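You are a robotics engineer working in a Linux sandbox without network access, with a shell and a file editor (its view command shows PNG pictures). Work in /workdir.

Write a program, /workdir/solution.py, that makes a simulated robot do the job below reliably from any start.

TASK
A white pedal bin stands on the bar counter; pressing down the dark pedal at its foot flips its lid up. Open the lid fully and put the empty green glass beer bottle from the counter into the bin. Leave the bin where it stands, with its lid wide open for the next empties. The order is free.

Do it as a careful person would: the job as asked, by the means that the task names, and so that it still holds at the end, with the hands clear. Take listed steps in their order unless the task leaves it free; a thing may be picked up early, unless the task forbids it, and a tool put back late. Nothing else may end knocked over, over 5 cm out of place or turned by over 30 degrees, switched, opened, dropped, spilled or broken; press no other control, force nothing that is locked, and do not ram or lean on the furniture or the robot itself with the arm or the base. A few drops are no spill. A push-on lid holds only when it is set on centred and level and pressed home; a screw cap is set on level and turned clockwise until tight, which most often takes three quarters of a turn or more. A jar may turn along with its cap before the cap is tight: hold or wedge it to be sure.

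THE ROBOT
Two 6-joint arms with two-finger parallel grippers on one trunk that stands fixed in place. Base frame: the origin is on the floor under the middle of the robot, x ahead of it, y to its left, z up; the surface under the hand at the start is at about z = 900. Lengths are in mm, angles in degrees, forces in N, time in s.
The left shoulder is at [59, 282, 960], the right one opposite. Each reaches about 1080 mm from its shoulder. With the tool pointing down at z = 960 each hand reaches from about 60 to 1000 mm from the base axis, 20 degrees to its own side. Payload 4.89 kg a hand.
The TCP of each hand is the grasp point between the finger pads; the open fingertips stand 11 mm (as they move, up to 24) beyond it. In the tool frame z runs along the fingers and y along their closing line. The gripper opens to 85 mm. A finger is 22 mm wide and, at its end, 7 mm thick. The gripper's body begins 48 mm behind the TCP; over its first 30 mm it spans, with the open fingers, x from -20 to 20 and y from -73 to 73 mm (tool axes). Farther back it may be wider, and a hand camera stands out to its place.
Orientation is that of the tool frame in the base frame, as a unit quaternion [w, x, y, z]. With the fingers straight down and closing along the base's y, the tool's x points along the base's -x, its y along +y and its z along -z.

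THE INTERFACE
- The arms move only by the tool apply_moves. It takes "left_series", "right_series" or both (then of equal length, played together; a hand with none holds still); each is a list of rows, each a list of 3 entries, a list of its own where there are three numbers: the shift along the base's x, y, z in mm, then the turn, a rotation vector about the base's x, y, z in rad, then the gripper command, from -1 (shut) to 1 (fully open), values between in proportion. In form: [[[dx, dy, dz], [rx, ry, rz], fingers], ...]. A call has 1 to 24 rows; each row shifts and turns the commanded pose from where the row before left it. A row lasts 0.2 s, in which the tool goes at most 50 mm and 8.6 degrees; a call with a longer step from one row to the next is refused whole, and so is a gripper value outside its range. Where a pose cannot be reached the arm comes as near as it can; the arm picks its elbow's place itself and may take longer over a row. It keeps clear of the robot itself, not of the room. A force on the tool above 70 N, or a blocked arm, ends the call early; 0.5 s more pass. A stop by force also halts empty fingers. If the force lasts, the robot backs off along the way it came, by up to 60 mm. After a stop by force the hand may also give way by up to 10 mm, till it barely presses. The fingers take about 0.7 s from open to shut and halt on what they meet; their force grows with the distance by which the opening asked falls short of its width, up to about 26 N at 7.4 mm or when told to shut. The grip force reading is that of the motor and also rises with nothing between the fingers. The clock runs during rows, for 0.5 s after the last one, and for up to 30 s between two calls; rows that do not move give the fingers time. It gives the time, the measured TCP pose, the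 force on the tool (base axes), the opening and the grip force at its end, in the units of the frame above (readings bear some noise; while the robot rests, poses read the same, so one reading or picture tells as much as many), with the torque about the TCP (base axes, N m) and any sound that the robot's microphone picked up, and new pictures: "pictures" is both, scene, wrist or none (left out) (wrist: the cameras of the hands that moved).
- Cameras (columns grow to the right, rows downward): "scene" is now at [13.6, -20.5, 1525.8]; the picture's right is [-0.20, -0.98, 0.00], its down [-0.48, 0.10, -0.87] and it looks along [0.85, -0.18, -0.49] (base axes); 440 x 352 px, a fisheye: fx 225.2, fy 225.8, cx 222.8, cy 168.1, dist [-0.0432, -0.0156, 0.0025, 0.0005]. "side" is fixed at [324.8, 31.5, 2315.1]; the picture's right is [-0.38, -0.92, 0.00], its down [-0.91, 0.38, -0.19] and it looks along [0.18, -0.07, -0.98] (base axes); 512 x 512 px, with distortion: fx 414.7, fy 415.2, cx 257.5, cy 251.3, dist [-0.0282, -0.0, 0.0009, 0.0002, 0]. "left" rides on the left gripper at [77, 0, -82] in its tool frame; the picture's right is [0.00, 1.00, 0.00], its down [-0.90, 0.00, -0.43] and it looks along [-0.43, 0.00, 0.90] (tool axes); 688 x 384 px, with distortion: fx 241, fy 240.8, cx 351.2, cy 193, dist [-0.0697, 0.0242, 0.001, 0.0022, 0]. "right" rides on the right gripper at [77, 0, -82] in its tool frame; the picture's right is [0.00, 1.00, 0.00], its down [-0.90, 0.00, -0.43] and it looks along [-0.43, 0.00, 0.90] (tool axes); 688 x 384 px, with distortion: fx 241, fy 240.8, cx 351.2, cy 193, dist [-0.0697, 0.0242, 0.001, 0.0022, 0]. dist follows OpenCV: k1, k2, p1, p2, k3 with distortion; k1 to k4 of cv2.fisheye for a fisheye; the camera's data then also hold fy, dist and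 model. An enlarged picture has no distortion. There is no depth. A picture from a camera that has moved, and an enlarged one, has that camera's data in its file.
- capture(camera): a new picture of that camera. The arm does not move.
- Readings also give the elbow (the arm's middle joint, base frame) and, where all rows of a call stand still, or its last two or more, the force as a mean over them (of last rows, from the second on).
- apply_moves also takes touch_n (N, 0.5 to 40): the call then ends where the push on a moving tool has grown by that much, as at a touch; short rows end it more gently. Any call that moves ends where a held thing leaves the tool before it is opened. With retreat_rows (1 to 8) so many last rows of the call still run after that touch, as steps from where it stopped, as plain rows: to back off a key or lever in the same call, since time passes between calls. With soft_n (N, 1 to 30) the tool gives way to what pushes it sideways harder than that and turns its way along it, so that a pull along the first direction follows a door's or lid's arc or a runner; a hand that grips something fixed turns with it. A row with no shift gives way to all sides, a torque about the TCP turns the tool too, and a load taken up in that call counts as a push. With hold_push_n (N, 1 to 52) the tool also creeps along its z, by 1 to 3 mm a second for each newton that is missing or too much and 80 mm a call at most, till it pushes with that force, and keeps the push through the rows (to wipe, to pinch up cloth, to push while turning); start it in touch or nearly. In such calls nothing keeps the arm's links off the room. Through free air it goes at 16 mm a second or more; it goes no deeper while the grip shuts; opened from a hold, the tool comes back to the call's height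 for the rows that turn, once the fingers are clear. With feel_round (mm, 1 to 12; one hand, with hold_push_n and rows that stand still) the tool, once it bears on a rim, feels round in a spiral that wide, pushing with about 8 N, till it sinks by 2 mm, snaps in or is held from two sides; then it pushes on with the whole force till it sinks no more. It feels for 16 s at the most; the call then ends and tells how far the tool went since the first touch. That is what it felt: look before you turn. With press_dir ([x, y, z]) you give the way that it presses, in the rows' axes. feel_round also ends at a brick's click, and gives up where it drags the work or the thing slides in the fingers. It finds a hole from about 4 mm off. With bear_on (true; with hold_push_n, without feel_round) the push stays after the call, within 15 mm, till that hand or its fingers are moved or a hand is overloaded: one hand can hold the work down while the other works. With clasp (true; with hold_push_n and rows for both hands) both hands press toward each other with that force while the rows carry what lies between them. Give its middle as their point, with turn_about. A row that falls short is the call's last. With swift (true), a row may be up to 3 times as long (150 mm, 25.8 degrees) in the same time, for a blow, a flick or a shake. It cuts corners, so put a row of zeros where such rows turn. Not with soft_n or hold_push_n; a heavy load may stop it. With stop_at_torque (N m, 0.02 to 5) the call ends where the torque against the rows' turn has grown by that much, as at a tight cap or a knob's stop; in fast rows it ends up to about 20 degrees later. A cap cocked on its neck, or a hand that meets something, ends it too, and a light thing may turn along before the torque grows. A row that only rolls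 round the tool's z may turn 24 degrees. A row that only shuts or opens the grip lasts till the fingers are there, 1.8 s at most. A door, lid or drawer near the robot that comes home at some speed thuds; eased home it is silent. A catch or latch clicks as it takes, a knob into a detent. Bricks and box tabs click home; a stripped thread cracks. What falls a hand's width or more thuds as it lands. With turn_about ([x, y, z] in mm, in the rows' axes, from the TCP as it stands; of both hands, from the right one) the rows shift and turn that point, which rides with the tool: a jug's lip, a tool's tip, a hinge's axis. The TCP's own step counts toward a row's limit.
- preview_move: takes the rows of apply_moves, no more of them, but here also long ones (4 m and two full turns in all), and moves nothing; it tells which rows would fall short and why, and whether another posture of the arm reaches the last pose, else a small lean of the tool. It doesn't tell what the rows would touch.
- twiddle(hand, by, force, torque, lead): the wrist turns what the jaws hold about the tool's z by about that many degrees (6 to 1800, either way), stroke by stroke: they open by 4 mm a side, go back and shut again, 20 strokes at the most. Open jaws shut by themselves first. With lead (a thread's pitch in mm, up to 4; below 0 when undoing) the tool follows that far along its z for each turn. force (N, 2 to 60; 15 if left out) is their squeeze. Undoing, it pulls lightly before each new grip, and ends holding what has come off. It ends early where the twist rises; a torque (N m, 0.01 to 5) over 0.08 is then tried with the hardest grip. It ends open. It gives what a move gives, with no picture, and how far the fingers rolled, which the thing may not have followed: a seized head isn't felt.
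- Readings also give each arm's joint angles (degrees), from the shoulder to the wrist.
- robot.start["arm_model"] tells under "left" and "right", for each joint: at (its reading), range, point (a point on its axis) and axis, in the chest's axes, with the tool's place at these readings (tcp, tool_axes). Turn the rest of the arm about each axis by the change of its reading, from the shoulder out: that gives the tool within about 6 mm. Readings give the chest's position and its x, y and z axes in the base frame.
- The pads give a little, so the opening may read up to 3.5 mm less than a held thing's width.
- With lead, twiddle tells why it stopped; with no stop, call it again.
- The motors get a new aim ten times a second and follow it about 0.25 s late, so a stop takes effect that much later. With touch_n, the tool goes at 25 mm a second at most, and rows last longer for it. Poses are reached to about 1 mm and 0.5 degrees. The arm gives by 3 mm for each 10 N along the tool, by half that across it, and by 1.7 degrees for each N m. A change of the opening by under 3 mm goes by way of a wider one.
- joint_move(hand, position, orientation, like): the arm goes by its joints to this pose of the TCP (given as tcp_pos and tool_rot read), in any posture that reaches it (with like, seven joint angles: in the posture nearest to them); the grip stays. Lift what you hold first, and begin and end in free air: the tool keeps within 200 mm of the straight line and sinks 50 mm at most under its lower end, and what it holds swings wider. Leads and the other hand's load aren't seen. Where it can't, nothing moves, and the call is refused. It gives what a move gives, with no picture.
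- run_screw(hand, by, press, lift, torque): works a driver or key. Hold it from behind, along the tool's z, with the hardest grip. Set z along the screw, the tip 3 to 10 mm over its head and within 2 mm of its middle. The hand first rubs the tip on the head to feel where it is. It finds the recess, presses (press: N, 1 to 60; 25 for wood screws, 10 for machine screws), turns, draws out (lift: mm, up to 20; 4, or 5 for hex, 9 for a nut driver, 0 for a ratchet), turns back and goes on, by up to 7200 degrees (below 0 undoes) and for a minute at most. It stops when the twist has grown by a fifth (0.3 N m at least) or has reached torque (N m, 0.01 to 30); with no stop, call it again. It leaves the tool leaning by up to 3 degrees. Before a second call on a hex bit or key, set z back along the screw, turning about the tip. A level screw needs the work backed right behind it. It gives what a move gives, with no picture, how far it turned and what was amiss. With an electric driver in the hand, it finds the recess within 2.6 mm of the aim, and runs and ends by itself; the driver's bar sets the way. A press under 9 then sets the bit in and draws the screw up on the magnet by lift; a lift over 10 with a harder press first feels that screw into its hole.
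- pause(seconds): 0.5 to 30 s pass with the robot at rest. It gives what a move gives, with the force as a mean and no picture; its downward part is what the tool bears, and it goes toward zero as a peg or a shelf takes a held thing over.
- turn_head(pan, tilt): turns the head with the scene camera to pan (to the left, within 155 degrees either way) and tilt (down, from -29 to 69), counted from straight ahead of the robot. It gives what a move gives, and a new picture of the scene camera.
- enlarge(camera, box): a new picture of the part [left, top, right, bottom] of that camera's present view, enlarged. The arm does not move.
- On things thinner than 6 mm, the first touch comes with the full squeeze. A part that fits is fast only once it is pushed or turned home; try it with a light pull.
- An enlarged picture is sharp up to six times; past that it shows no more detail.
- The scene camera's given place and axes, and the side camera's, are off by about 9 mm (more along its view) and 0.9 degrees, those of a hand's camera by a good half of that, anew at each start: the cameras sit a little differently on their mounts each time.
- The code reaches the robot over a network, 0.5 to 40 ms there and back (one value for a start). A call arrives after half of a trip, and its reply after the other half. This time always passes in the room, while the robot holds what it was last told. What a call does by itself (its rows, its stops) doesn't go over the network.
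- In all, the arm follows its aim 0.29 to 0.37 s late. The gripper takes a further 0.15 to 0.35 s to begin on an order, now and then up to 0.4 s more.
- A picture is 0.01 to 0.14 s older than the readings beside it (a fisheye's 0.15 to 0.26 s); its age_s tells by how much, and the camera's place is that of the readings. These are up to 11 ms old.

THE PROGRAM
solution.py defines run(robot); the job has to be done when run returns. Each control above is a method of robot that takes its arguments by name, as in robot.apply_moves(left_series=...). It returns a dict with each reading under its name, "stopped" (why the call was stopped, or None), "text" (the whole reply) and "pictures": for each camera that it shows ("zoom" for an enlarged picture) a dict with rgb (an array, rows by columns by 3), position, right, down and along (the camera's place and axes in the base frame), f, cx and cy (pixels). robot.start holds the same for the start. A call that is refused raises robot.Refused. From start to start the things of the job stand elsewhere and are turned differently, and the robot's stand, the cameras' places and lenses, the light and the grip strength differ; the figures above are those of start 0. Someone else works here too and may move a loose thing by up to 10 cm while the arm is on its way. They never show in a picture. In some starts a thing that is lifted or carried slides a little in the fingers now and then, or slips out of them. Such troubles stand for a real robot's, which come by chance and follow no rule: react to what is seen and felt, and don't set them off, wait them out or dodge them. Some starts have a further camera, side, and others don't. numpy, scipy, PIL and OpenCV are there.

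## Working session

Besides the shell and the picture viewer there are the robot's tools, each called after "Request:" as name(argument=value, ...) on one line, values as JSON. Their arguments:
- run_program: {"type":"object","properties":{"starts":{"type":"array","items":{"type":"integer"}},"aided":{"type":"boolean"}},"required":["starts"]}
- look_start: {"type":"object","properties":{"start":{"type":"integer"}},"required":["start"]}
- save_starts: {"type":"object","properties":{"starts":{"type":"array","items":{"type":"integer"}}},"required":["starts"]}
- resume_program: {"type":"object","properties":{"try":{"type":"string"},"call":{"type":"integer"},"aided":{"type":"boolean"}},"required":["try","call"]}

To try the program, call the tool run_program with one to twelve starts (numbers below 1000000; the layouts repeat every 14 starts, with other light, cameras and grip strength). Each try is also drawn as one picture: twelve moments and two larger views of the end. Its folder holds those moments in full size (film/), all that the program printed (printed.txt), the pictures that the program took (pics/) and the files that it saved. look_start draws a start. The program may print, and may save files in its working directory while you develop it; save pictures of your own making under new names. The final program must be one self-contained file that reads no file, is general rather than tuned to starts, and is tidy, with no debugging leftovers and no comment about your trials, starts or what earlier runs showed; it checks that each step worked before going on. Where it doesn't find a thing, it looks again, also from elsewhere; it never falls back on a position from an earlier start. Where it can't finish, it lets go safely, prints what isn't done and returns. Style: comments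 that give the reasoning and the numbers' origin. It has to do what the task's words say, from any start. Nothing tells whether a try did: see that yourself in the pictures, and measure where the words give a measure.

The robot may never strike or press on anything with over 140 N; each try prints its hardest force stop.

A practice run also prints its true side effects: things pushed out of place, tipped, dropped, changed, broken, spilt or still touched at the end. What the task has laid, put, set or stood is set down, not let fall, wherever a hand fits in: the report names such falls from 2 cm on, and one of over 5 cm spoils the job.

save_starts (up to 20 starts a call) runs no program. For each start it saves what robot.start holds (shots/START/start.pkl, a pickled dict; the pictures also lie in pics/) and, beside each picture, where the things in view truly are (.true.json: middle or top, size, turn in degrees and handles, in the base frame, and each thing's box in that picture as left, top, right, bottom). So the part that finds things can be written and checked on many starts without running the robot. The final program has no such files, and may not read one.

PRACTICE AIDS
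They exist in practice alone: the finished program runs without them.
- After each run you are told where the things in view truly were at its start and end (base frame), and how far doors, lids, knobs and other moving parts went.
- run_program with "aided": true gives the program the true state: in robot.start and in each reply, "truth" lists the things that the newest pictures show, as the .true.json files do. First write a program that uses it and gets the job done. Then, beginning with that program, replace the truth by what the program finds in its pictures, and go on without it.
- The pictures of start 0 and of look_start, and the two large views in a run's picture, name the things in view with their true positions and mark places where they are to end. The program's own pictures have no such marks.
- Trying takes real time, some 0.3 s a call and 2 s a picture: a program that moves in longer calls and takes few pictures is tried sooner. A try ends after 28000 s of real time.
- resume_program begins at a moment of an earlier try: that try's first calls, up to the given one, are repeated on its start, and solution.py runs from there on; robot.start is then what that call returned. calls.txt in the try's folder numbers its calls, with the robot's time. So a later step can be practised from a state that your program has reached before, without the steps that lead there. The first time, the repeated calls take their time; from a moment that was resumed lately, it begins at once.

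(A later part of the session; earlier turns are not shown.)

Request:
run_program(starts=[15,25,18,20,21,23,24,26], aided=true)

```text
start 15: the program ran to its end; ended at 547 s after 207 calls; force stops 0; side effects: none; picture: runs/023_start15/film.png
truly, at the start (base frame, mm): pedal bin lid middle [802.0, -163.0, 1263.0], turned to -0.0 degrees (shut 0.0, open 94.0); empty beer bottle middle [305.0, -31.0, 1014.0], turned -60.0 degrees; pedal bin middle [802.0, -164.0, 1072.0], turned -178.0 degrees; paper cup middle [560.0, 352.0, 933.0], turned -90.0 degrees; olive money case lid middle [616.0, 471.0, 979.0], turned to -0.0 degrees (shut 0.0, open 95.0); yellow token tin lid middle [455.0, 479.0, 969.0], turned to -0.0 degrees (shut 0.0, open 95.0); cream bowl middle [657.0, 276.0, 928.0], turned -90.0 degrees; order pad middle [430.0, 227.0, 904.0], turned -110.0 degrees; marker pen middle [567.0, 166.0, 909.0], turned 5.0 degrees; paper napkins middle [676.0, 100.0, 966.0], turned -70.0 degrees; yellow token tin middle [456.0, 479.0, 930.0], turned -86.0 degrees; olive money case middle [617.0, 471.0, 935.0], turned -86.0 degrees; bar lamp switch middle [690.0, -421.0, 919.0], turned to 10.0 degrees (shut -10.0, open 10.0); sticky notes middle [522.0, 64.0, 905.0], turned -80.0 degrees; napkin holder middle [676.0, 100.0, 947.0], turned -70.0 degrees; cash box lid middle [421.0, 637.0, 1005.0], turned to -0.0 degrees (shut 0.0, open 100.0)
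truly, at the end (base frame, mm): pedal bin lid middle [820.0, -316.0, 1374.0], turned to 94.0 degrees (shut 0.0, open 94.0); empty beer bottle middle [826.0, -202.0, 1038.0], turned 76.0 degrees; pedal bin middle [816.0, -168.0, 1072.0], turned -179.0 degrees
truly, parts that move: pedal bin lid turns from 0 (shut) to 94 (open) degrees: -0 at the start, -0 to 94 on the way, 94 at the end; olive money case lid turns from 0 (shut) to 95 (open) degrees: -0 at the start, -0 to -0 on the way, -0 at the end; yellow token tin lid turns from 0 (shut) to 95 (open) degrees: -0 at the start, -0 to -0 on the way, -0 at the end; bar lamp switch turns from -10 (shut) to 10 (open) degrees: 10 at the start, 10 to 10 on the way, 10 at the end; cash box lid turns from 0 (shut) to 100 (open) degrees: -0 at the start, -0 to -0 on the way, -0 at the end; pedal turns from 0 (shut) to 6 (open) degrees: -0 at the start, -0 to 6.5 on the way, -0 at the end
survey 35.8 [ 802. -164.] -268.0 (-0.0,) [0. 0. 0.]
push [22.  4.  0.] left 22 [ 654. -187.  983.] [ 0.84 -0.01 -0.54]
  MOVED pedal bin [802.0, -164.0, 1072.0] [821.0, -161.0, 1072.0] 0 59.0
   touch 4.3 False [-10.4, -1.4, 2.8]
survey 107.5 [ 821. -161.] -268.0 (-0.0,) [19.  3.  0.]
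look left 40
opening 23
  heard click 139.5
pedal [  1.  -0. -31.] [-1.8, -1.1, 14.9]
lid True 93
survey 239.8 [ 821. -161.] -268.0 (94.0,) [19.  3.  0.]
push [-2.         26.24871131  0.        ] right 22 [ 835. -311.  981.] [-0.18  0.87 -0.47]
  MOVED pedal bin [821.0, -161.0, 1072.0] [819.0, -136.0, 1072.0] 0 296.3
   touch 4.1 False [-0.3, -8.7, 2.4]
survey 345.9 [ 819. -136.] -269.0 (94.0,) [19. 28.  0.]
look left 33
pick left 13 -35.0 168.0
  held 373.2 [0 0 0] tilt 0 tool 0 0 w 28.8
weight -2.1 28.8 36.7
  held 374.8 [0 0 0] tilt 0 tool 0 0 w 28.8
place 13
  held 380.3 [ 0  0 -1] tilt 12 tool 10 -8 w 28.8
  held 384.4 [-1  0  0] tilt 29 tool -4 -29 w 28.8
  held 392.0 [0 0 0] tilt 15 tool -5 -15 w 28.8
  held 399.7 [0 0 0] tilt 0 tool 0 0 w 28.8
  held 399.7 [0 0 0] tilt 0 tool 0 0 w 28.8
  held 402.8 [0 1 0] tilt 0 tool 0 0 w 28.8
down True [-0. -1.  0.] -0.1
look right 37
survey 480.7 [ 819. -136.] -269.0 (94.0,) [19. 28.  0.]
push [ -2.6 -36.    0. ] left 22 [834.  11. 985.] [-0.25 -0.73 -0.63]
  MOVED empty beer bottle [828.0, -171.0, 1038.0] [826.0, -202.0, 1038.0] 0 500.8
  MOVED pedal bin [819.0, -136.0, 1072.0] [816.0, -168.0, 1072.0] 0 500.8
   touch 2.8 True [0.0, -0.2, 0.6]
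survey 547.2 [ 816. -168.] -269.0 (94.0,) [17. -2.  0.]
STUCK neither hand can reach the side of the bin 547.2
end 547.2 46.05753006

start 25: the program ran to its end; ended at 355 s after 144 calls; force stops 0; side effects: none; picture: runs/023_start25/film.png
truly, at the start (base frame, mm): pedal bin lid middle [545.0, -105.0, 1263.0], turned to -0.0 degrees (shut 0.0, open 94.0); empty beer bottle middle [570.0, -326.0, 1014.0], turned 102.0 degrees; pedal bin middle [545.0, -106.0, 1072.0], turned -166.0 degrees; paper cup middle [578.0, 402.0, 933.0], turned -90.0 degrees; order pad middle [448.0, 277.0, 904.0], turned -110.0 degrees; marker pen middle [584.0, 216.0, 909.0], turned 5.0 degrees; paper napkins middle [694.0, 150.0, 966.0], turned -70.0 degrees; cream bowl middle [674.0, 326.0, 928.0], turned -90.0 degrees; yellow token tin lid middle [473.0, 529.0, 969.0], turned to -0.0 degrees (shut 0.0, open 95.0); sticky notes middle [540.0, 114.0, 905.0], turned -80.0 degrees; olive money case lid middle [634.0, 521.0, 979.0], turned to -0.0 degrees (shut 0.0, open 95.0); pedal middle [508.0, 39.0, 939.0], turned to -0.0 degrees (shut 0.0, open 6.0); napkin holder middle [694.0, 150.0, 947.0], turned -70.0 degrees; yellow token tin middle [474.0, 529.0, 930.0], turned -86.0 degrees; olive money case middle [635.0, 521.0, 935.0], turned -86.0 degrees; bar lamp switch middle [690.0, -371.0, 919.0], turned to 10.0 degrees (shut -10.0, open 10.0)
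truly, at the end (base frame, mm): pedal bin lid middle [569.0, -239.0, 1374.0], turned to 94.0 degrees (shut 0.0, open 94.0); empty beer bottle middle [512.0, -152.0, 1038.0], turned -104.0 degrees; pedal bin middle [528.0, -97.0, 1072.0], turned -164.0 degrees
truly, parts that move: pedal bin lid turns from 0 (shut) to 94 (open) degrees: -0 at the start, -0 to 94 on the way, 94 at the end; yellow token tin lid turns from 0 (shut) to 95 (open) degrees: -0 at the start, -0 to -0 on the way, -0 at the end; olive money case lid turns from 0 (shut) to 95 (open) degrees: -0 at the start, -0 to -0 on the way, -0 at the end; pedal turns from 0 (shut) to 6 (open) degrees: -0 at the start, -0 to 5.2 on the way, -0 at the end; bar lamp switch turns from -10 (shut) to 10 (open) degrees: 10 at the start, 10 to 10 on the way, 10 at the end
survey 36.1 [ 545. -106.] -256.0 (-0.0,) [0. 0. 0.]
push [-16.  14.   0.] right 6 [ 641. -212. 1098.] [ 0.07  0.86 -0.5 ]
  MOVED pedal bin [545.0, -106.0, 1072.0] [530.0, -93.0, 1072.0] 0 57.2
   touch 2.5 False [6.2, -8.5, 3.8]
survey 104.9 [530. -93.] -256.0 (-0.0,) [-16.  11.   0.]
look left 40
opening 23
  heard click 137.2
pedal [ -1.   0. -25.] [-2.0, 0.3, 15.9]
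lid True 94
survey 235.1 [530. -93.] -256.0 (94.0,) [-16.  11.   0.]
look left 38
pick right 15 -35.0 126.0
  held 269.3 [0 0 0] tilt 0 tool 0 0 w 27.2
weight -2.42 27.2 23.6
  held 270.8 [0 0 0] tilt 0 tool 0 0 w 27.2
place 14
  held 279.0 [-3 -1 -1] tilt 9 tool 11 -4 w 27.2
  held 284.1 [-4  1  0] tilt 7 tool 10 -3 w 27.2
  held 289.2 [-4  0  0] tilt 7 tool 1 -7 w 27.2
  held 292.6 [-4  0 -1] tilt 4 tool 0 0 w 27.2
  held 292.6 [-4  0 -1] tilt 4 tool 0 0 w 27.2
  held 295.5 [-5  0  0] tilt 4 tool 0 0 w 27.2
down True [-0.  0.  2.] -1.06
  MOVED empty beer bottle [511.0, -143.0, 1040.0] [512.0, -151.0, 1038.0] 0 299.4
look left 40
survey 355.4 [528. -97.] -254.0 (94.0,) [-16.  11.   0.]
end 355.4 25.790397953

start 18: the program ran to its end; ended at 213 s after 93 calls; force stops 0; side effects: bar beer is still touched; picture: runs/023_start18/film.png
truly, at the start (base frame, mm): pedal bin lid middle [744.0, -100.0, 1263.0], turned to -0.0 degrees (shut 0.0, open 94.0); empty beer bottle middle [540.0, -154.0, 1014.0], turned -82.0 degrees; pedal bin middle [745.0, -100.0, 1072.0], turned -90.0 degrees; paper cup middle [565.0, 352.0, 933.0], turned -90.0 degrees; yellow token tin lid middle [460.0, 479.0, 969.0], turned to -0.0 degrees (shut 0.0, open 95.0); olive money case lid middle [621.0, 471.0, 979.0], turned to -0.0 degrees (shut 0.0, open 95.0); order pad middle [436.0, 227.0, 904.0], turned -110.0 degrees; cream bowl middle [662.0, 276.0, 928.0], turned -90.0 degrees; marker pen middle [572.0, 166.0, 909.0], turned 5.0 degrees; pedal middle [595.0, -100.0, 939.0], turned to -0.0 degrees (shut 0.0, open 6.0); paper napkins middle [681.0, 100.0, 966.0], turned -70.0 degrees; bar lamp switch middle [640.0, -421.0, 919.0], turned to 10.0 degrees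 (shut -10.0, open 10.0); yellow token tin middle [461.0, 479.0, 930.0], turned -86.0 degrees; olive money case middle [622.0, 471.0, 935.0], turned -86.0 degrees; sticky notes middle [528.0, 64.0, 905.0], turned -80.0 degrees; napkin holder middle [681.0, 100.0, 947.0], turned -70.0 degrees
truly, at the end (base frame, mm): pedal bin lid middle [893.0, -100.0, 1374.0], turned to 94.0 degrees (shut 0.0, open 94.0); empty beer bottle middle [759.0, -67.0, 1038.0], turned -38.0 degrees; pedal bin middle [745.0, -100.0, 1072.0], turned -90.0 degrees; paper napkins middle [681.0, 100.0, 966.0], turned -70.0 degrees; pedal middle [595.0, -100.0, 939.0], turned to -0.0 degrees (shut 0.0, open 6.0); napkin holder middle [681.0, 100.0, 947.0], turned -70.0 degrees; sticky notes middle [528.0, 64.0, 905.0], turned -80.0 degrees; marker pen middle [572.0, 166.0, 909.0], turned 5.0 degrees; cream bowl middle [662.0, 276.0, 928.0], turned -90.0 degrees; bar lamp switch middle [640.0, -421.0, 919.0], turned to 10.0 degrees (shut -10.0, open 10.0)
truly, parts that move: pedal bin lid turns from 0 (shut) to 94 (open) degrees: -0 at the start, -0 to 94 on the way, 94 at the end; yellow token tin lid turns from 0 (shut) to 95 (open) degrees: -0 at the start, -0 to -0 on the way, -0 at the end; olive money case lid turns from 0 (shut) to 95 (open) degrees: -0 at the start, -0 to -0 on the way, -0 at the end; pedal turns from 0 (shut) to 6 (open) degrees: -0 at the start, -0 to 6.5 on the way, -0 at the end; bar lamp switch turns from -10 (shut) to 10 (open) degrees: 10 at the start, 10 to 10 on the way, 10 at the end
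survey 34.8 [ 745. -100.] -180.0 (-0.0,) [0. 0. 0.]
look left 40
opening 22
  heard click 66.0
pedal [  0.   0. -35.] [1.4, 1.2, 15.3]
lid True 94
survey 159.6 [ 745. -100.] -180.0 (94.0,) [0. 0. 0.]
look left 39
pick left 25 -25.0 -12.0
  held 197.3 [  0   1 -14] tilt 0 tool 0 0 w 26.0
weight -2.08 26.0 38.2
  held 198.8 [  0   1 -14] tilt 0 tool 0 0 w 26.0
place 26
  held 202.3 [  0   0 -14] tilt 3 tool -2 2 w 26.0
  held 206.3 [ -1   1 -15] tilt 31 tool -8 29 w 26.0
  held 210.3 [ -1   0 -21] tilt 0 tool 0 0 w 25.4
  held 210.3 [ -1   0 -21] tilt 0 tool 0 0 w 25.4
  held 211.5 [ -1   0 -21] tilt 0 tool 0 0 w 25.4
down True [-1. -0. 21.] 0.42
STUCK the bottle did not come to stand on the floor of the bin 213.0
end 213.0 19.226262136

start 20: the program ran to its end; ended at 300 s after 136 calls; force stops 0; side effects: bar beer is still touched; picture: runs/023_start20/film.png
truly, at the start (base frame, mm): pedal bin lid middle [712.0, -50.0, 1263.0], turned to -0.0 degrees (shut 0.0, open 94.0); empty beer bottle middle [481.0, -114.0, 1014.0], turned 69.0 degrees; pedal bin middle [713.0, -50.0, 1072.0], turned -90.0 degrees; paper cup middle [534.0, 402.0, 933.0], turned -90.0 degrees; paper napkins middle [650.0, 150.0, 966.0], turned -70.0 degrees; marker pen middle [541.0, 216.0, 909.0], turned 5.0 degrees; cream bowl middle [631.0, 326.0, 928.0], turned -90.0 degrees; order pad middle [404.0, 277.0, 904.0], turned -110.0 degrees; bar lamp switch middle [640.0, -371.0, 919.0], turned to 10.0 degrees (shut -10.0, open 10.0); olive money case lid middle [590.0, 521.0, 979.0], turned to -0.0 degrees (shut 0.0, open 95.0); sticky notes middle [496.0, 114.0, 905.0], turned -80.0 degrees; napkin holder middle [650.0, 150.0, 947.0], turned -70.0 degrees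; yellow token tin lid middle [429.0, 529.0, 969.0], turned to -0.0 degrees (shut 0.0, open 95.0); pedal middle [563.0, -50.0, 939.0], turned to -0.0 degrees (shut 0.0, open 6.0); olive money case middle [591.0, 521.0, 935.0], turned -86.0 degrees; yellow token tin middle [430.0, 529.0, 930.0], turned -86.0 degrees
truly, at the end (base frame, mm): pedal bin lid middle [861.0, -50.0, 1374.0], turned to 94.0 degrees (shut 0.0, open 94.0); empty beer bottle middle [710.0, -33.0, 1038.0], turned 94.0 degrees; pedal bin middle [713.0, -50.0, 1072.0], turned -90.0 degrees; pedal middle [563.0, -50.0, 939.0], turned to -0.0 degrees (shut 0.0, open 6.0); paper napkins middle [650.0, 150.0, 966.0], turned -70.0 degrees; napkin holder middle [650.0, 150.0, 947.0], turned -70.0 degrees; sticky notes middle [496.0, 114.0, 905.0], turned -80.0 degrees; marker pen middle [541.0, 216.0, 909.0], turned 5.0 degrees; bar lamp switch middle [640.0, -371.0, 919.0], turned to 10.0 degrees (shut -10.0, open 10.0); cream bowl middle [631.0, 326.0, 928.0], turned -90.0 degrees
truly, parts that move: pedal bin lid turns from 0 (shut) to 94 (open) degrees: -0 at the start, -0 to 94 on the way, 94 at the end; bar lamp switch turns from -10 (shut) to 10 (open) degrees: 10 at the start, 10 to 10 on the way, 10 at the end; olive money case lid turns from 0 (shut) to 95 (open) degrees: -0 at the start, -0 to -0 on the way, -0 at the end; yellow token tin lid turns from 0 (shut) to 95 (open) degrees: -0 at the start, -0 to -0 on the way, -0 at the end; pedal turns from 0 (shut) to 6 (open) degrees: -0 at the start, -0 to 6.5 on the way, -0 at the end
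survey 34.8 [713. -50.] -180.0 (-0.0,) [0. 0. 0.]
look left 40
opening 23
  heard click 65.7
pedal [  1.   0. -33.] [-1.8, 2.4, 15.5]
lid True 94
survey 170.2 [713. -50.] -180.0 (94.0,) [0. 0. 0.]
look left 39
pick left 25 -0.0 180.0
  held 203.2 [ -1  -4 -70] tilt 0 tool 0 0 w 0.0
STUCK the bottle has slipped out of the fingers 203.2
survey 255.3 [713. -50.] -180.0 (94.0,) [0. 0. 0.]
look left 40
pick left 25 -0.0 0.0
  held 286.3 [-1 -1  0] tilt 0 tool 0 0 w 27.9
weight -2.12 27.9 40.8
  held 287.8 [-1  0  0] tilt 0 tool 0 0 w 27.9
place 27
  held 293.1 [  0   4 -20] tilt 29 tool 2 -31 w 25.1
  held 297.3 [  0   2 -31] tilt 0 tool 0 -1 w 24.1
  held 297.3 [  0   2 -31] tilt 0 tool 0 -1 w 24.1
  held 298.6 [ -1   2 -31] tilt 0 tool 0 -1 w 24.1
down True [-1. -1. 31.] 0.04
STUCK the bottle did not come to stand on the floor of the bin 300.1
end 300.1 31.166925823

start 21: the program ran to its end; ended at 219 s after 92 calls; force stops 0; side effects: bar beer is still touched; picture: runs/023_start21/film.png
truly, at the start (base frame, mm): pedal bin lid middle [658.0, -100.0, 1263.0], turned to -0.0 degrees (shut 0.0, open 94.0); empty beer bottle middle [420.0, -336.0, 1014.0], turned -61.0 degrees; pedal bin middle [659.0, -100.0, 1072.0], turned -90.0 degrees; paper cup middle [480.0, 352.0, 933.0], turned -90.0 degrees; cream bowl middle [576.0, 276.0, 928.0], turned -90.0 degrees; olive money case lid middle [536.0, 471.0, 979.0], turned to -0.0 degrees (shut 0.0, open 95.0); paper napkins middle [596.0, 100.0, 966.0], turned -70.0 degrees; marker pen middle [486.0, 166.0, 909.0], turned 5.0 degrees; pedal middle [509.0, -100.0, 939.0], turned to -0.0 degrees (shut 0.0, open 6.0); yellow token tin lid middle [375.0, 479.0, 969.0], turned to -0.0 degrees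 (shut 0.0, open 95.0); olive money case middle [537.0, 471.0, 935.0], turned -86.0 degrees; order pad middle [350.0, 227.0, 904.0], turned -110.0 degrees; napkin holder middle [596.0, 100.0, 947.0], turned -70.0 degrees; bar lamp switch middle [690.0, -421.0, 919.0], turned to 10.0 degrees (shut -10.0, open 10.0); yellow token tin middle [376.0, 479.0, 930.0], turned -86.0 degrees; paper cup middle [660.0, 505.0, 943.0], turned -90.0 degrees
truly, at the end (base frame, mm): pedal bin lid middle [807.0, -100.0, 1374.0], turned to 94.0 degrees (shut 0.0, open 94.0); empty beer bottle middle [671.0, -143.0, 1038.0], turned 22.0 degrees; pedal bin middle [659.0, -100.0, 1072.0], turned -90.0 degrees; pedal middle [509.0, -100.0, 939.0], turned to -0.0 degrees (shut 0.0, open 6.0); paper napkins middle [596.0, 100.0, 966.0], turned -70.0 degrees; napkin holder middle [596.0, 100.0, 947.0], turned -70.0 degrees; bar lamp switch middle [690.0, -421.0, 919.0], turned to 10.0 degrees (shut -10.0, open 10.0); sticky notes middle [442.0, 64.0, 905.0], turned -80.0 degrees; marker pen middle [486.0, 166.0, 909.0], turned 5.0 degrees
truly, parts that move: pedal bin lid turns from 0 (shut) to 94 (open) degrees: -0 at the start, -0 to 94 on the way, 94 at the end; olive money case lid turns from 0 (shut) to 95 (open) degrees: -0 at the start, -0 to -0 on the way, -0 at the end; pedal turns from 0 (shut) to 6 (open) degrees: -0 at the start, -0 to 6.5 on the way, -0 at the end; yellow token tin lid turns from 0 (shut) to 95 (open) degrees: -0 at the start, -0 to -0 on the way, -0 at the end; bar lamp switch turns from -10 (shut) to 10 (open) degrees: 10 at the start, 10 to 10 on the way, 10 at the end
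survey 35.4 [ 659. -100.] -180.0 (-0.0,) [0. 0. 0.]
look left 40
opening 24
  heard click 67.2
pedal [  1.   1. -31.] [-1.4, -1.6, 15.3]
lid True 94
survey 163.3 [ 659. -100.] -180.0 (94.0,) [0. 0. 0.]
look left 36
pick right 26 15.0 -144.0
  held 203.8 [ -1   1 -23] tilt 0 tool 0 0 w 26.7
weight -2.05 26.7 42.8
  held 205.3 [ -1   1 -23] tilt 0 tool 0 0 w 26.7
place 26
  held 211.6 [  0   1 -23] tilt 28 tool 0 28 w 26.2
  held 216.2 [ -2   1 -24] tilt 1 tool 0 1 w 26.2
  held 216.2 [ -2   1 -24] tilt 1 tool 0 1 w 26.2
  held 217.6 [ -2   1 -23] tilt 1 tool 0 1 w 26.2
down True [ 1.  1. 24.] -0.42
STUCK the bottle did not come to stand on the floor of the bin 219.1
end 219.1 21.123582214

start 23: the program ran to its end; ended at 285 s after 122 calls; force stops 0; side effects: none; picture: runs/023_start23/film.png
truly, at the start (base frame, mm): pedal bin lid middle [697.0, -100.0, 1263.0], turned to -0.0 degrees (shut 0.0, open 94.0); empty beer bottle middle [460.0, -100.0, 1014.0], turned -9.0 degrees; pedal bin middle [698.0, -100.0, 1072.0], turned -90.0 degrees; paper cup middle [519.0, 352.0, 933.0], turned -90.0 degrees; olive money case lid middle [575.0, 471.0, 979.0], turned to -0.0 degrees (shut 0.0, open 95.0); cream bowl middle [616.0, 276.0, 928.0], turned -90.0 degrees; marker pen middle [526.0, 166.0, 909.0], turned 5.0 degrees; yellow token tin lid middle [414.0, 479.0, 969.0], turned to -0.0 degrees (shut 0.0, open 95.0); paper napkins middle [644.0, 105.0, 966.0], turned -70.0 degrees; pedal middle [548.0, -100.0, 939.0], turned to -0.0 degrees (shut 0.0, open 6.0); order pad middle [389.0, 227.0, 904.0], turned -110.0 degrees; bar lamp switch middle [640.0, -421.0, 919.0], turned to 10.0 degrees (shut -10.0, open 10.0); olive money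 case middle [576.0, 471.0, 935.0], turned -86.0 degrees; yellow token tin middle [415.0, 479.0, 930.0], turned -86.0 degrees; napkin holder middle [644.0, 105.0, 947.0], turned -70.0 degrees; sticky notes middle [481.0, 64.0, 905.0], turned -80.0 degrees
truly, at the end (base frame, mm): pedal bin lid middle [846.0, -100.0, 1374.0], turned to 94.0 degrees (shut 0.0, open 94.0); empty beer bottle middle [698.0, -107.0, 1038.0], turned 39.0 degrees; pedal bin middle [698.0, -100.0, 1072.0], turned -90.0 degrees
truly, parts that move: pedal bin lid turns from 0 (shut) to 94 (open) degrees: -0 at the start, -0 to 94 on the way, 94 at the end; olive money case lid turns from 0 (shut) to 95 (open) degrees: -0 at the start, -0 to -0 on the way, -0 at the end; yellow token tin lid turns from 0 (shut) to 95 (open) degrees: -0 at the start, -0 to -0 on the way, -0 at the end; pedal turns from 0 (shut) to 6 (open) degrees: -0 at the start, -0 to 6.5 on the way, -0 at the end; bar lamp switch turns from -10 (shut) to 10 (open) degrees: 10 at the start, 10 to 10 on the way, 10 at the end
survey 36.2 [ 698. -100.] -180.0 (-0.0,) [0. 0. 0.]
look left 40
opening 20
  heard click 67.8
pedal [  1.  -0. -34.] [1.7, -1.1, 16.2]
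lid True 95
survey 166.6 [ 698. -100.] -180.0 (94.0,) [0. 0. 0.]
look left 39
pick left 25 -12.0 -96.0
  held 200.2 [0 1 0] tilt 0 tool 0 0 w 28.6
weight -2.03 28.6 25.5
  held 201.8 [0 1 0] tilt 0 tool 0 0 w 28.6
place 27
  held 208.1 [-1  0  0] tilt 31 tool -6 -30 w 28.6
  held 212.7 [0 0 0] tilt 1 tool 0 0 w 28.6
  held 212.7 [0 0 0] tilt 1 tool 0 0 w 28.6
  held 215.9 [0 0 0] tilt 0 tool 0 0 w 28.6
down True [1. 0. 0.] -2.21
look right 40
survey 285.2 [ 698. -100.] -180.0 (94.0,) [0. 0. 0.]
end 285.2 22.247362563

start 24: the program ran to its end; ended at 276 s after 120 calls; force stops 0; side effects: none; picture: runs/023_start24/film.png
truly, at the start (base frame, mm): pedal bin lid middle [751.0, -100.0, 1263.0], turned to -0.0 degrees (shut 0.0, open 94.0); empty beer bottle middle [540.0, -305.0, 1014.0], turned -118.0 degrees; pedal bin middle [752.0, -100.0, 1072.0], turned -90.0 degrees; paper cup middle [572.0, 352.0, 933.0], turned -90.0 degrees; yellow token tin lid middle [467.0, 479.0, 969.0], turned to -0.0 degrees (shut 0.0, open 95.0); olive money case lid middle [628.0, 471.0, 979.0], turned to -0.0 degrees (shut 0.0, open 95.0); order pad middle [442.0, 227.0, 904.0], turned -110.0 degrees; cream bowl middle [669.0, 276.0, 928.0], turned -90.0 degrees; marker pen middle [579.0, 166.0, 909.0], turned 5.0 degrees; pedal middle [602.0, -100.0, 939.0], turned to -0.0 degrees (shut 0.0, open 6.0); paper napkins middle [697.0, 105.0, 966.0], turned -70.0 degrees; yellow token tin middle [468.0, 479.0, 930.0], turned -86.0 degrees; olive money case middle [629.0, 471.0, 935.0], turned -86.0 degrees; bar lamp switch middle [690.0, -421.0, 919.0], turned to 10.0 degrees (shut -10.0, open 10.0); sticky notes middle [534.0, 64.0, 905.0], turned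 -80.0 degrees; napkin holder middle [697.0, 105.0, 947.0], turned -70.0 degrees
truly, at the end (base frame, mm): pedal bin lid middle [900.0, -100.0, 1374.0], turned to 94.0 degrees (shut 0.0, open 94.0); empty beer bottle middle [752.0, -122.0, 1038.0], turned -107.0 degrees; pedal bin middle [752.0, -100.0, 1072.0], turned -90.0 degrees
truly, parts that move: pedal bin lid turns from 0 (shut) to 94 (open) degrees: -0 at the start, -0 to 94 on the way, 94 at the end; yellow token tin lid turns from 0 (shut) to 95 (open) degrees: -0 at the start, -0 to -0 on the way, -0 at the end; olive money case lid turns from 0 (shut) to 95 (open) degrees: -0 at the start, -0 to -0 on the way, -0 at the end; pedal turns from 0 (shut) to 6 (open) degrees: -0 at the start, -0 to 6.5 on the way, -0 at the end; bar lamp switch turns from -10 (shut) to 10 (open) degrees: 10 at the start, 10 to 10 on the way, 10 at the end
survey 35.3 [ 752. -100.] -180.0 (-0.0,) [0. 0. 0.]
look left 40
opening 24
  heard click 66.8
pedal [ -0.   1. -31.] [-2.0, -1.0, 14.5]
lid True 93
survey 160.7 [ 752. -100.] -180.0 (94.0,) [0. 0. 0.]
look left 39
pick right 25 -25.0 -84.0
  held 192.0 [1 0 1] tilt 1 tool 0 0 w 27.5
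weight -2.17 27.5 45.0
  held 193.6 [ 1 -1  0] tilt 1 tool 0 0 w 27.5
place 26
  held 199.2 [ 1 -1  0] tilt 26 tool -3 -25 w 27.5
  held 203.5 [ 1 -1  1] tilt 1 tool 0 0 w 27.5
  held 203.5 [ 1 -1  0] tilt 1 tool 0 0 w 27.5
  held 206.6 [ 1 -1  1] tilt 1 tool 0 0 w 27.5
down True [-0. -0.  0.] -1.91
look right 40
survey 275.8 [ 752. -100.] -180.0 (94.0,) [0. 0. 0.]
end 275.8 18.528602303

start 26: the program ran to its end; ended at 205 s after 91 calls; force stops 0; side effects: bar beer is still touched; picture: runs/023_start26/film.png
truly, at the start (base frame, mm): pedal bin lid middle [736.0, -50.0, 1263.0], turned to -0.0 degrees (shut 0.0, open 94.0); empty beer bottle middle [461.0, -53.0, 1014.0], turned 106.0 degrees; pedal bin middle [737.0, -50.0, 1072.0], turned -90.0 degrees; paper cup middle [558.0, 402.0, 933.0], turned -90.0 degrees; marker pen middle [565.0, 216.0, 909.0], turned 5.0 degrees; paper napkins middle [674.0, 150.0, 966.0], turned -70.0 degrees; order pad middle [428.0, 277.0, 904.0], turned -110.0 degrees; cream bowl middle [655.0, 326.0, 928.0], turned -90.0 degrees; olive money case lid middle [614.0, 521.0, 979.0], turned to -0.0 degrees (shut 0.0, open 95.0); yellow token tin lid middle [453.0, 529.0, 969.0], turned to -0.0 degrees (shut 0.0, open 95.0); sticky notes middle [520.0, 114.0, 905.0], turned -80.0 degrees; bar lamp switch middle [690.0, -371.0, 919.0], turned to 10.0 degrees (shut -10.0, open 10.0); napkin holder middle [674.0, 150.0, 947.0], turned -70.0 degrees; pedal middle [587.0, -50.0, 939.0], turned to -0.0 degrees (shut 0.0, open 6.0); yellow token tin middle [454.0, 529.0, 930.0], turned -86.0 degrees; olive money case middle [615.0, 521.0, 935.0], turned -86.0 degrees
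truly, at the end (base frame, mm): pedal bin lid middle [885.0, -50.0, 1374.0], turned to 94.0 degrees (shut 0.0, open 94.0); empty beer bottle middle [730.0, -55.0, 1040.0], turned -126.0 degrees; pedal bin middle [737.0, -50.0, 1072.0], turned -90.0 degrees; pedal middle [587.0, -50.0, 939.0], turned to -0.0 degrees (shut 0.0, open 6.0); paper napkins middle [674.0, 150.0, 966.0], turned -70.0 degrees; napkin holder middle [674.0, 150.0, 947.0], turned -70.0 degrees; sticky notes middle [520.0, 114.0, 905.0], turned -80.0 degrees; bar lamp switch middle [690.0, -371.0, 919.0], turned to 10.0 degrees (shut -10.0, open 10.0); marker pen middle [565.0, 216.0, 909.0], turned 5.0 degrees
truly, parts that move: pedal bin lid turns from 0 (shut) to 94 (open) degrees: -0 at the start, -0 to 94 on the way, 94 at the end; olive money case lid turns from 0 (shut) to 95 (open) degrees: -0 at the start, -0 to -0 on the way, -0 at the end; yellow token tin lid turns from 0 (shut) to 95 (open) degrees: -0 at the start, -0 to -0 on the way, -0 at the end; bar lamp switch turns from -10 (shut) to 10 (open) degrees: 10 at the start, 10 to 10 on the way, 10 at the end; pedal turns from 0 (shut) to 6 (open) degrees: -0 at the start, -0 to 6.5 on the way, -0 at the end
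survey 35.2 [737. -50.] -180.0 (-0.0,) [0. 0. 0.]
look left 40
opening 21
  heard click 65.2
pedal [ -1.  -1. -31.] [-0.8, 0.9, 15.9]
lid True 93
survey 157.9 [737. -50.] -180.0 (94.0,) [0. 0. 0.]
look left 38
pick left 25 -12.0 -174.0
  held 189.6 [ -1   1 -23] tilt 1 tool 0 0 w 26.0
weight -2.33 26.0 31.0
  held 191.2 [ -1   1 -23] tilt 1 tool 0 0 w 26.0
place 27
  held 197.3 [  4   4 -23] tilt 24 tool -3 -26 w 25.6
  held 202.0 [  4   4 -27] tilt 3 tool -1 -1 w 24.7
  held 202.0 [  4   4 -27] tilt 3 tool -1 -1 w 24.7
  held 203.3 [  4   3 -27] tilt 4 tool 0 0 w 24.7
down True [-1. -1. 28.] 0.35
STUCK the bottle did not come to stand on the floor of the bin 204.8
end 204.8 19.000601455
```

```bash
cd /workdir; ls; ls dev dev/parts; wc -l dev/parts/* dev/aid.py dev/aidbase.py; cat dev/build.sh
```

```text
dev
pics
runs
shots
solution.py
start0
dev:
aid.py
aidbase.py
build.sh
core.py
exp1.py
exp2.py
exp3.py
exp4.py
exp5.py
g1.py
g2.py
g3.py
g4.py
geo1.py
job0.py
jobbase.py
lib.py
m.png
o1.txt
o2.txt
parts
pl.py
scene_a.png
scene_b.png
side.png
summ.py
t_look.py
t_look2.py
t_mock.py
t_pl.py
t_plan.py
t_plan2.py
t_push.py
v.py
v2.py

dev/parts:
10_const.py
20_arm.py
30_room.py
40_plan.py
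50_view.py
60_body.py
70_job.py
   68 dev/parts/10_const.py
   84 dev/parts/20_arm.py
  142 dev/parts/30_room.py
  277 dev/parts/40_plan.py
  122 dev/parts/50_view.py
  103 dev/parts/60_body.py
  220 dev/parts/70_job.py
   78 dev/aid.py
   44 dev/aidbase.py
 1138 total
#!/bin/bash
cd /workdir/dev
cat parts/[1-7]*.py > core.py
cat core.py $1 > ../solution.py
```

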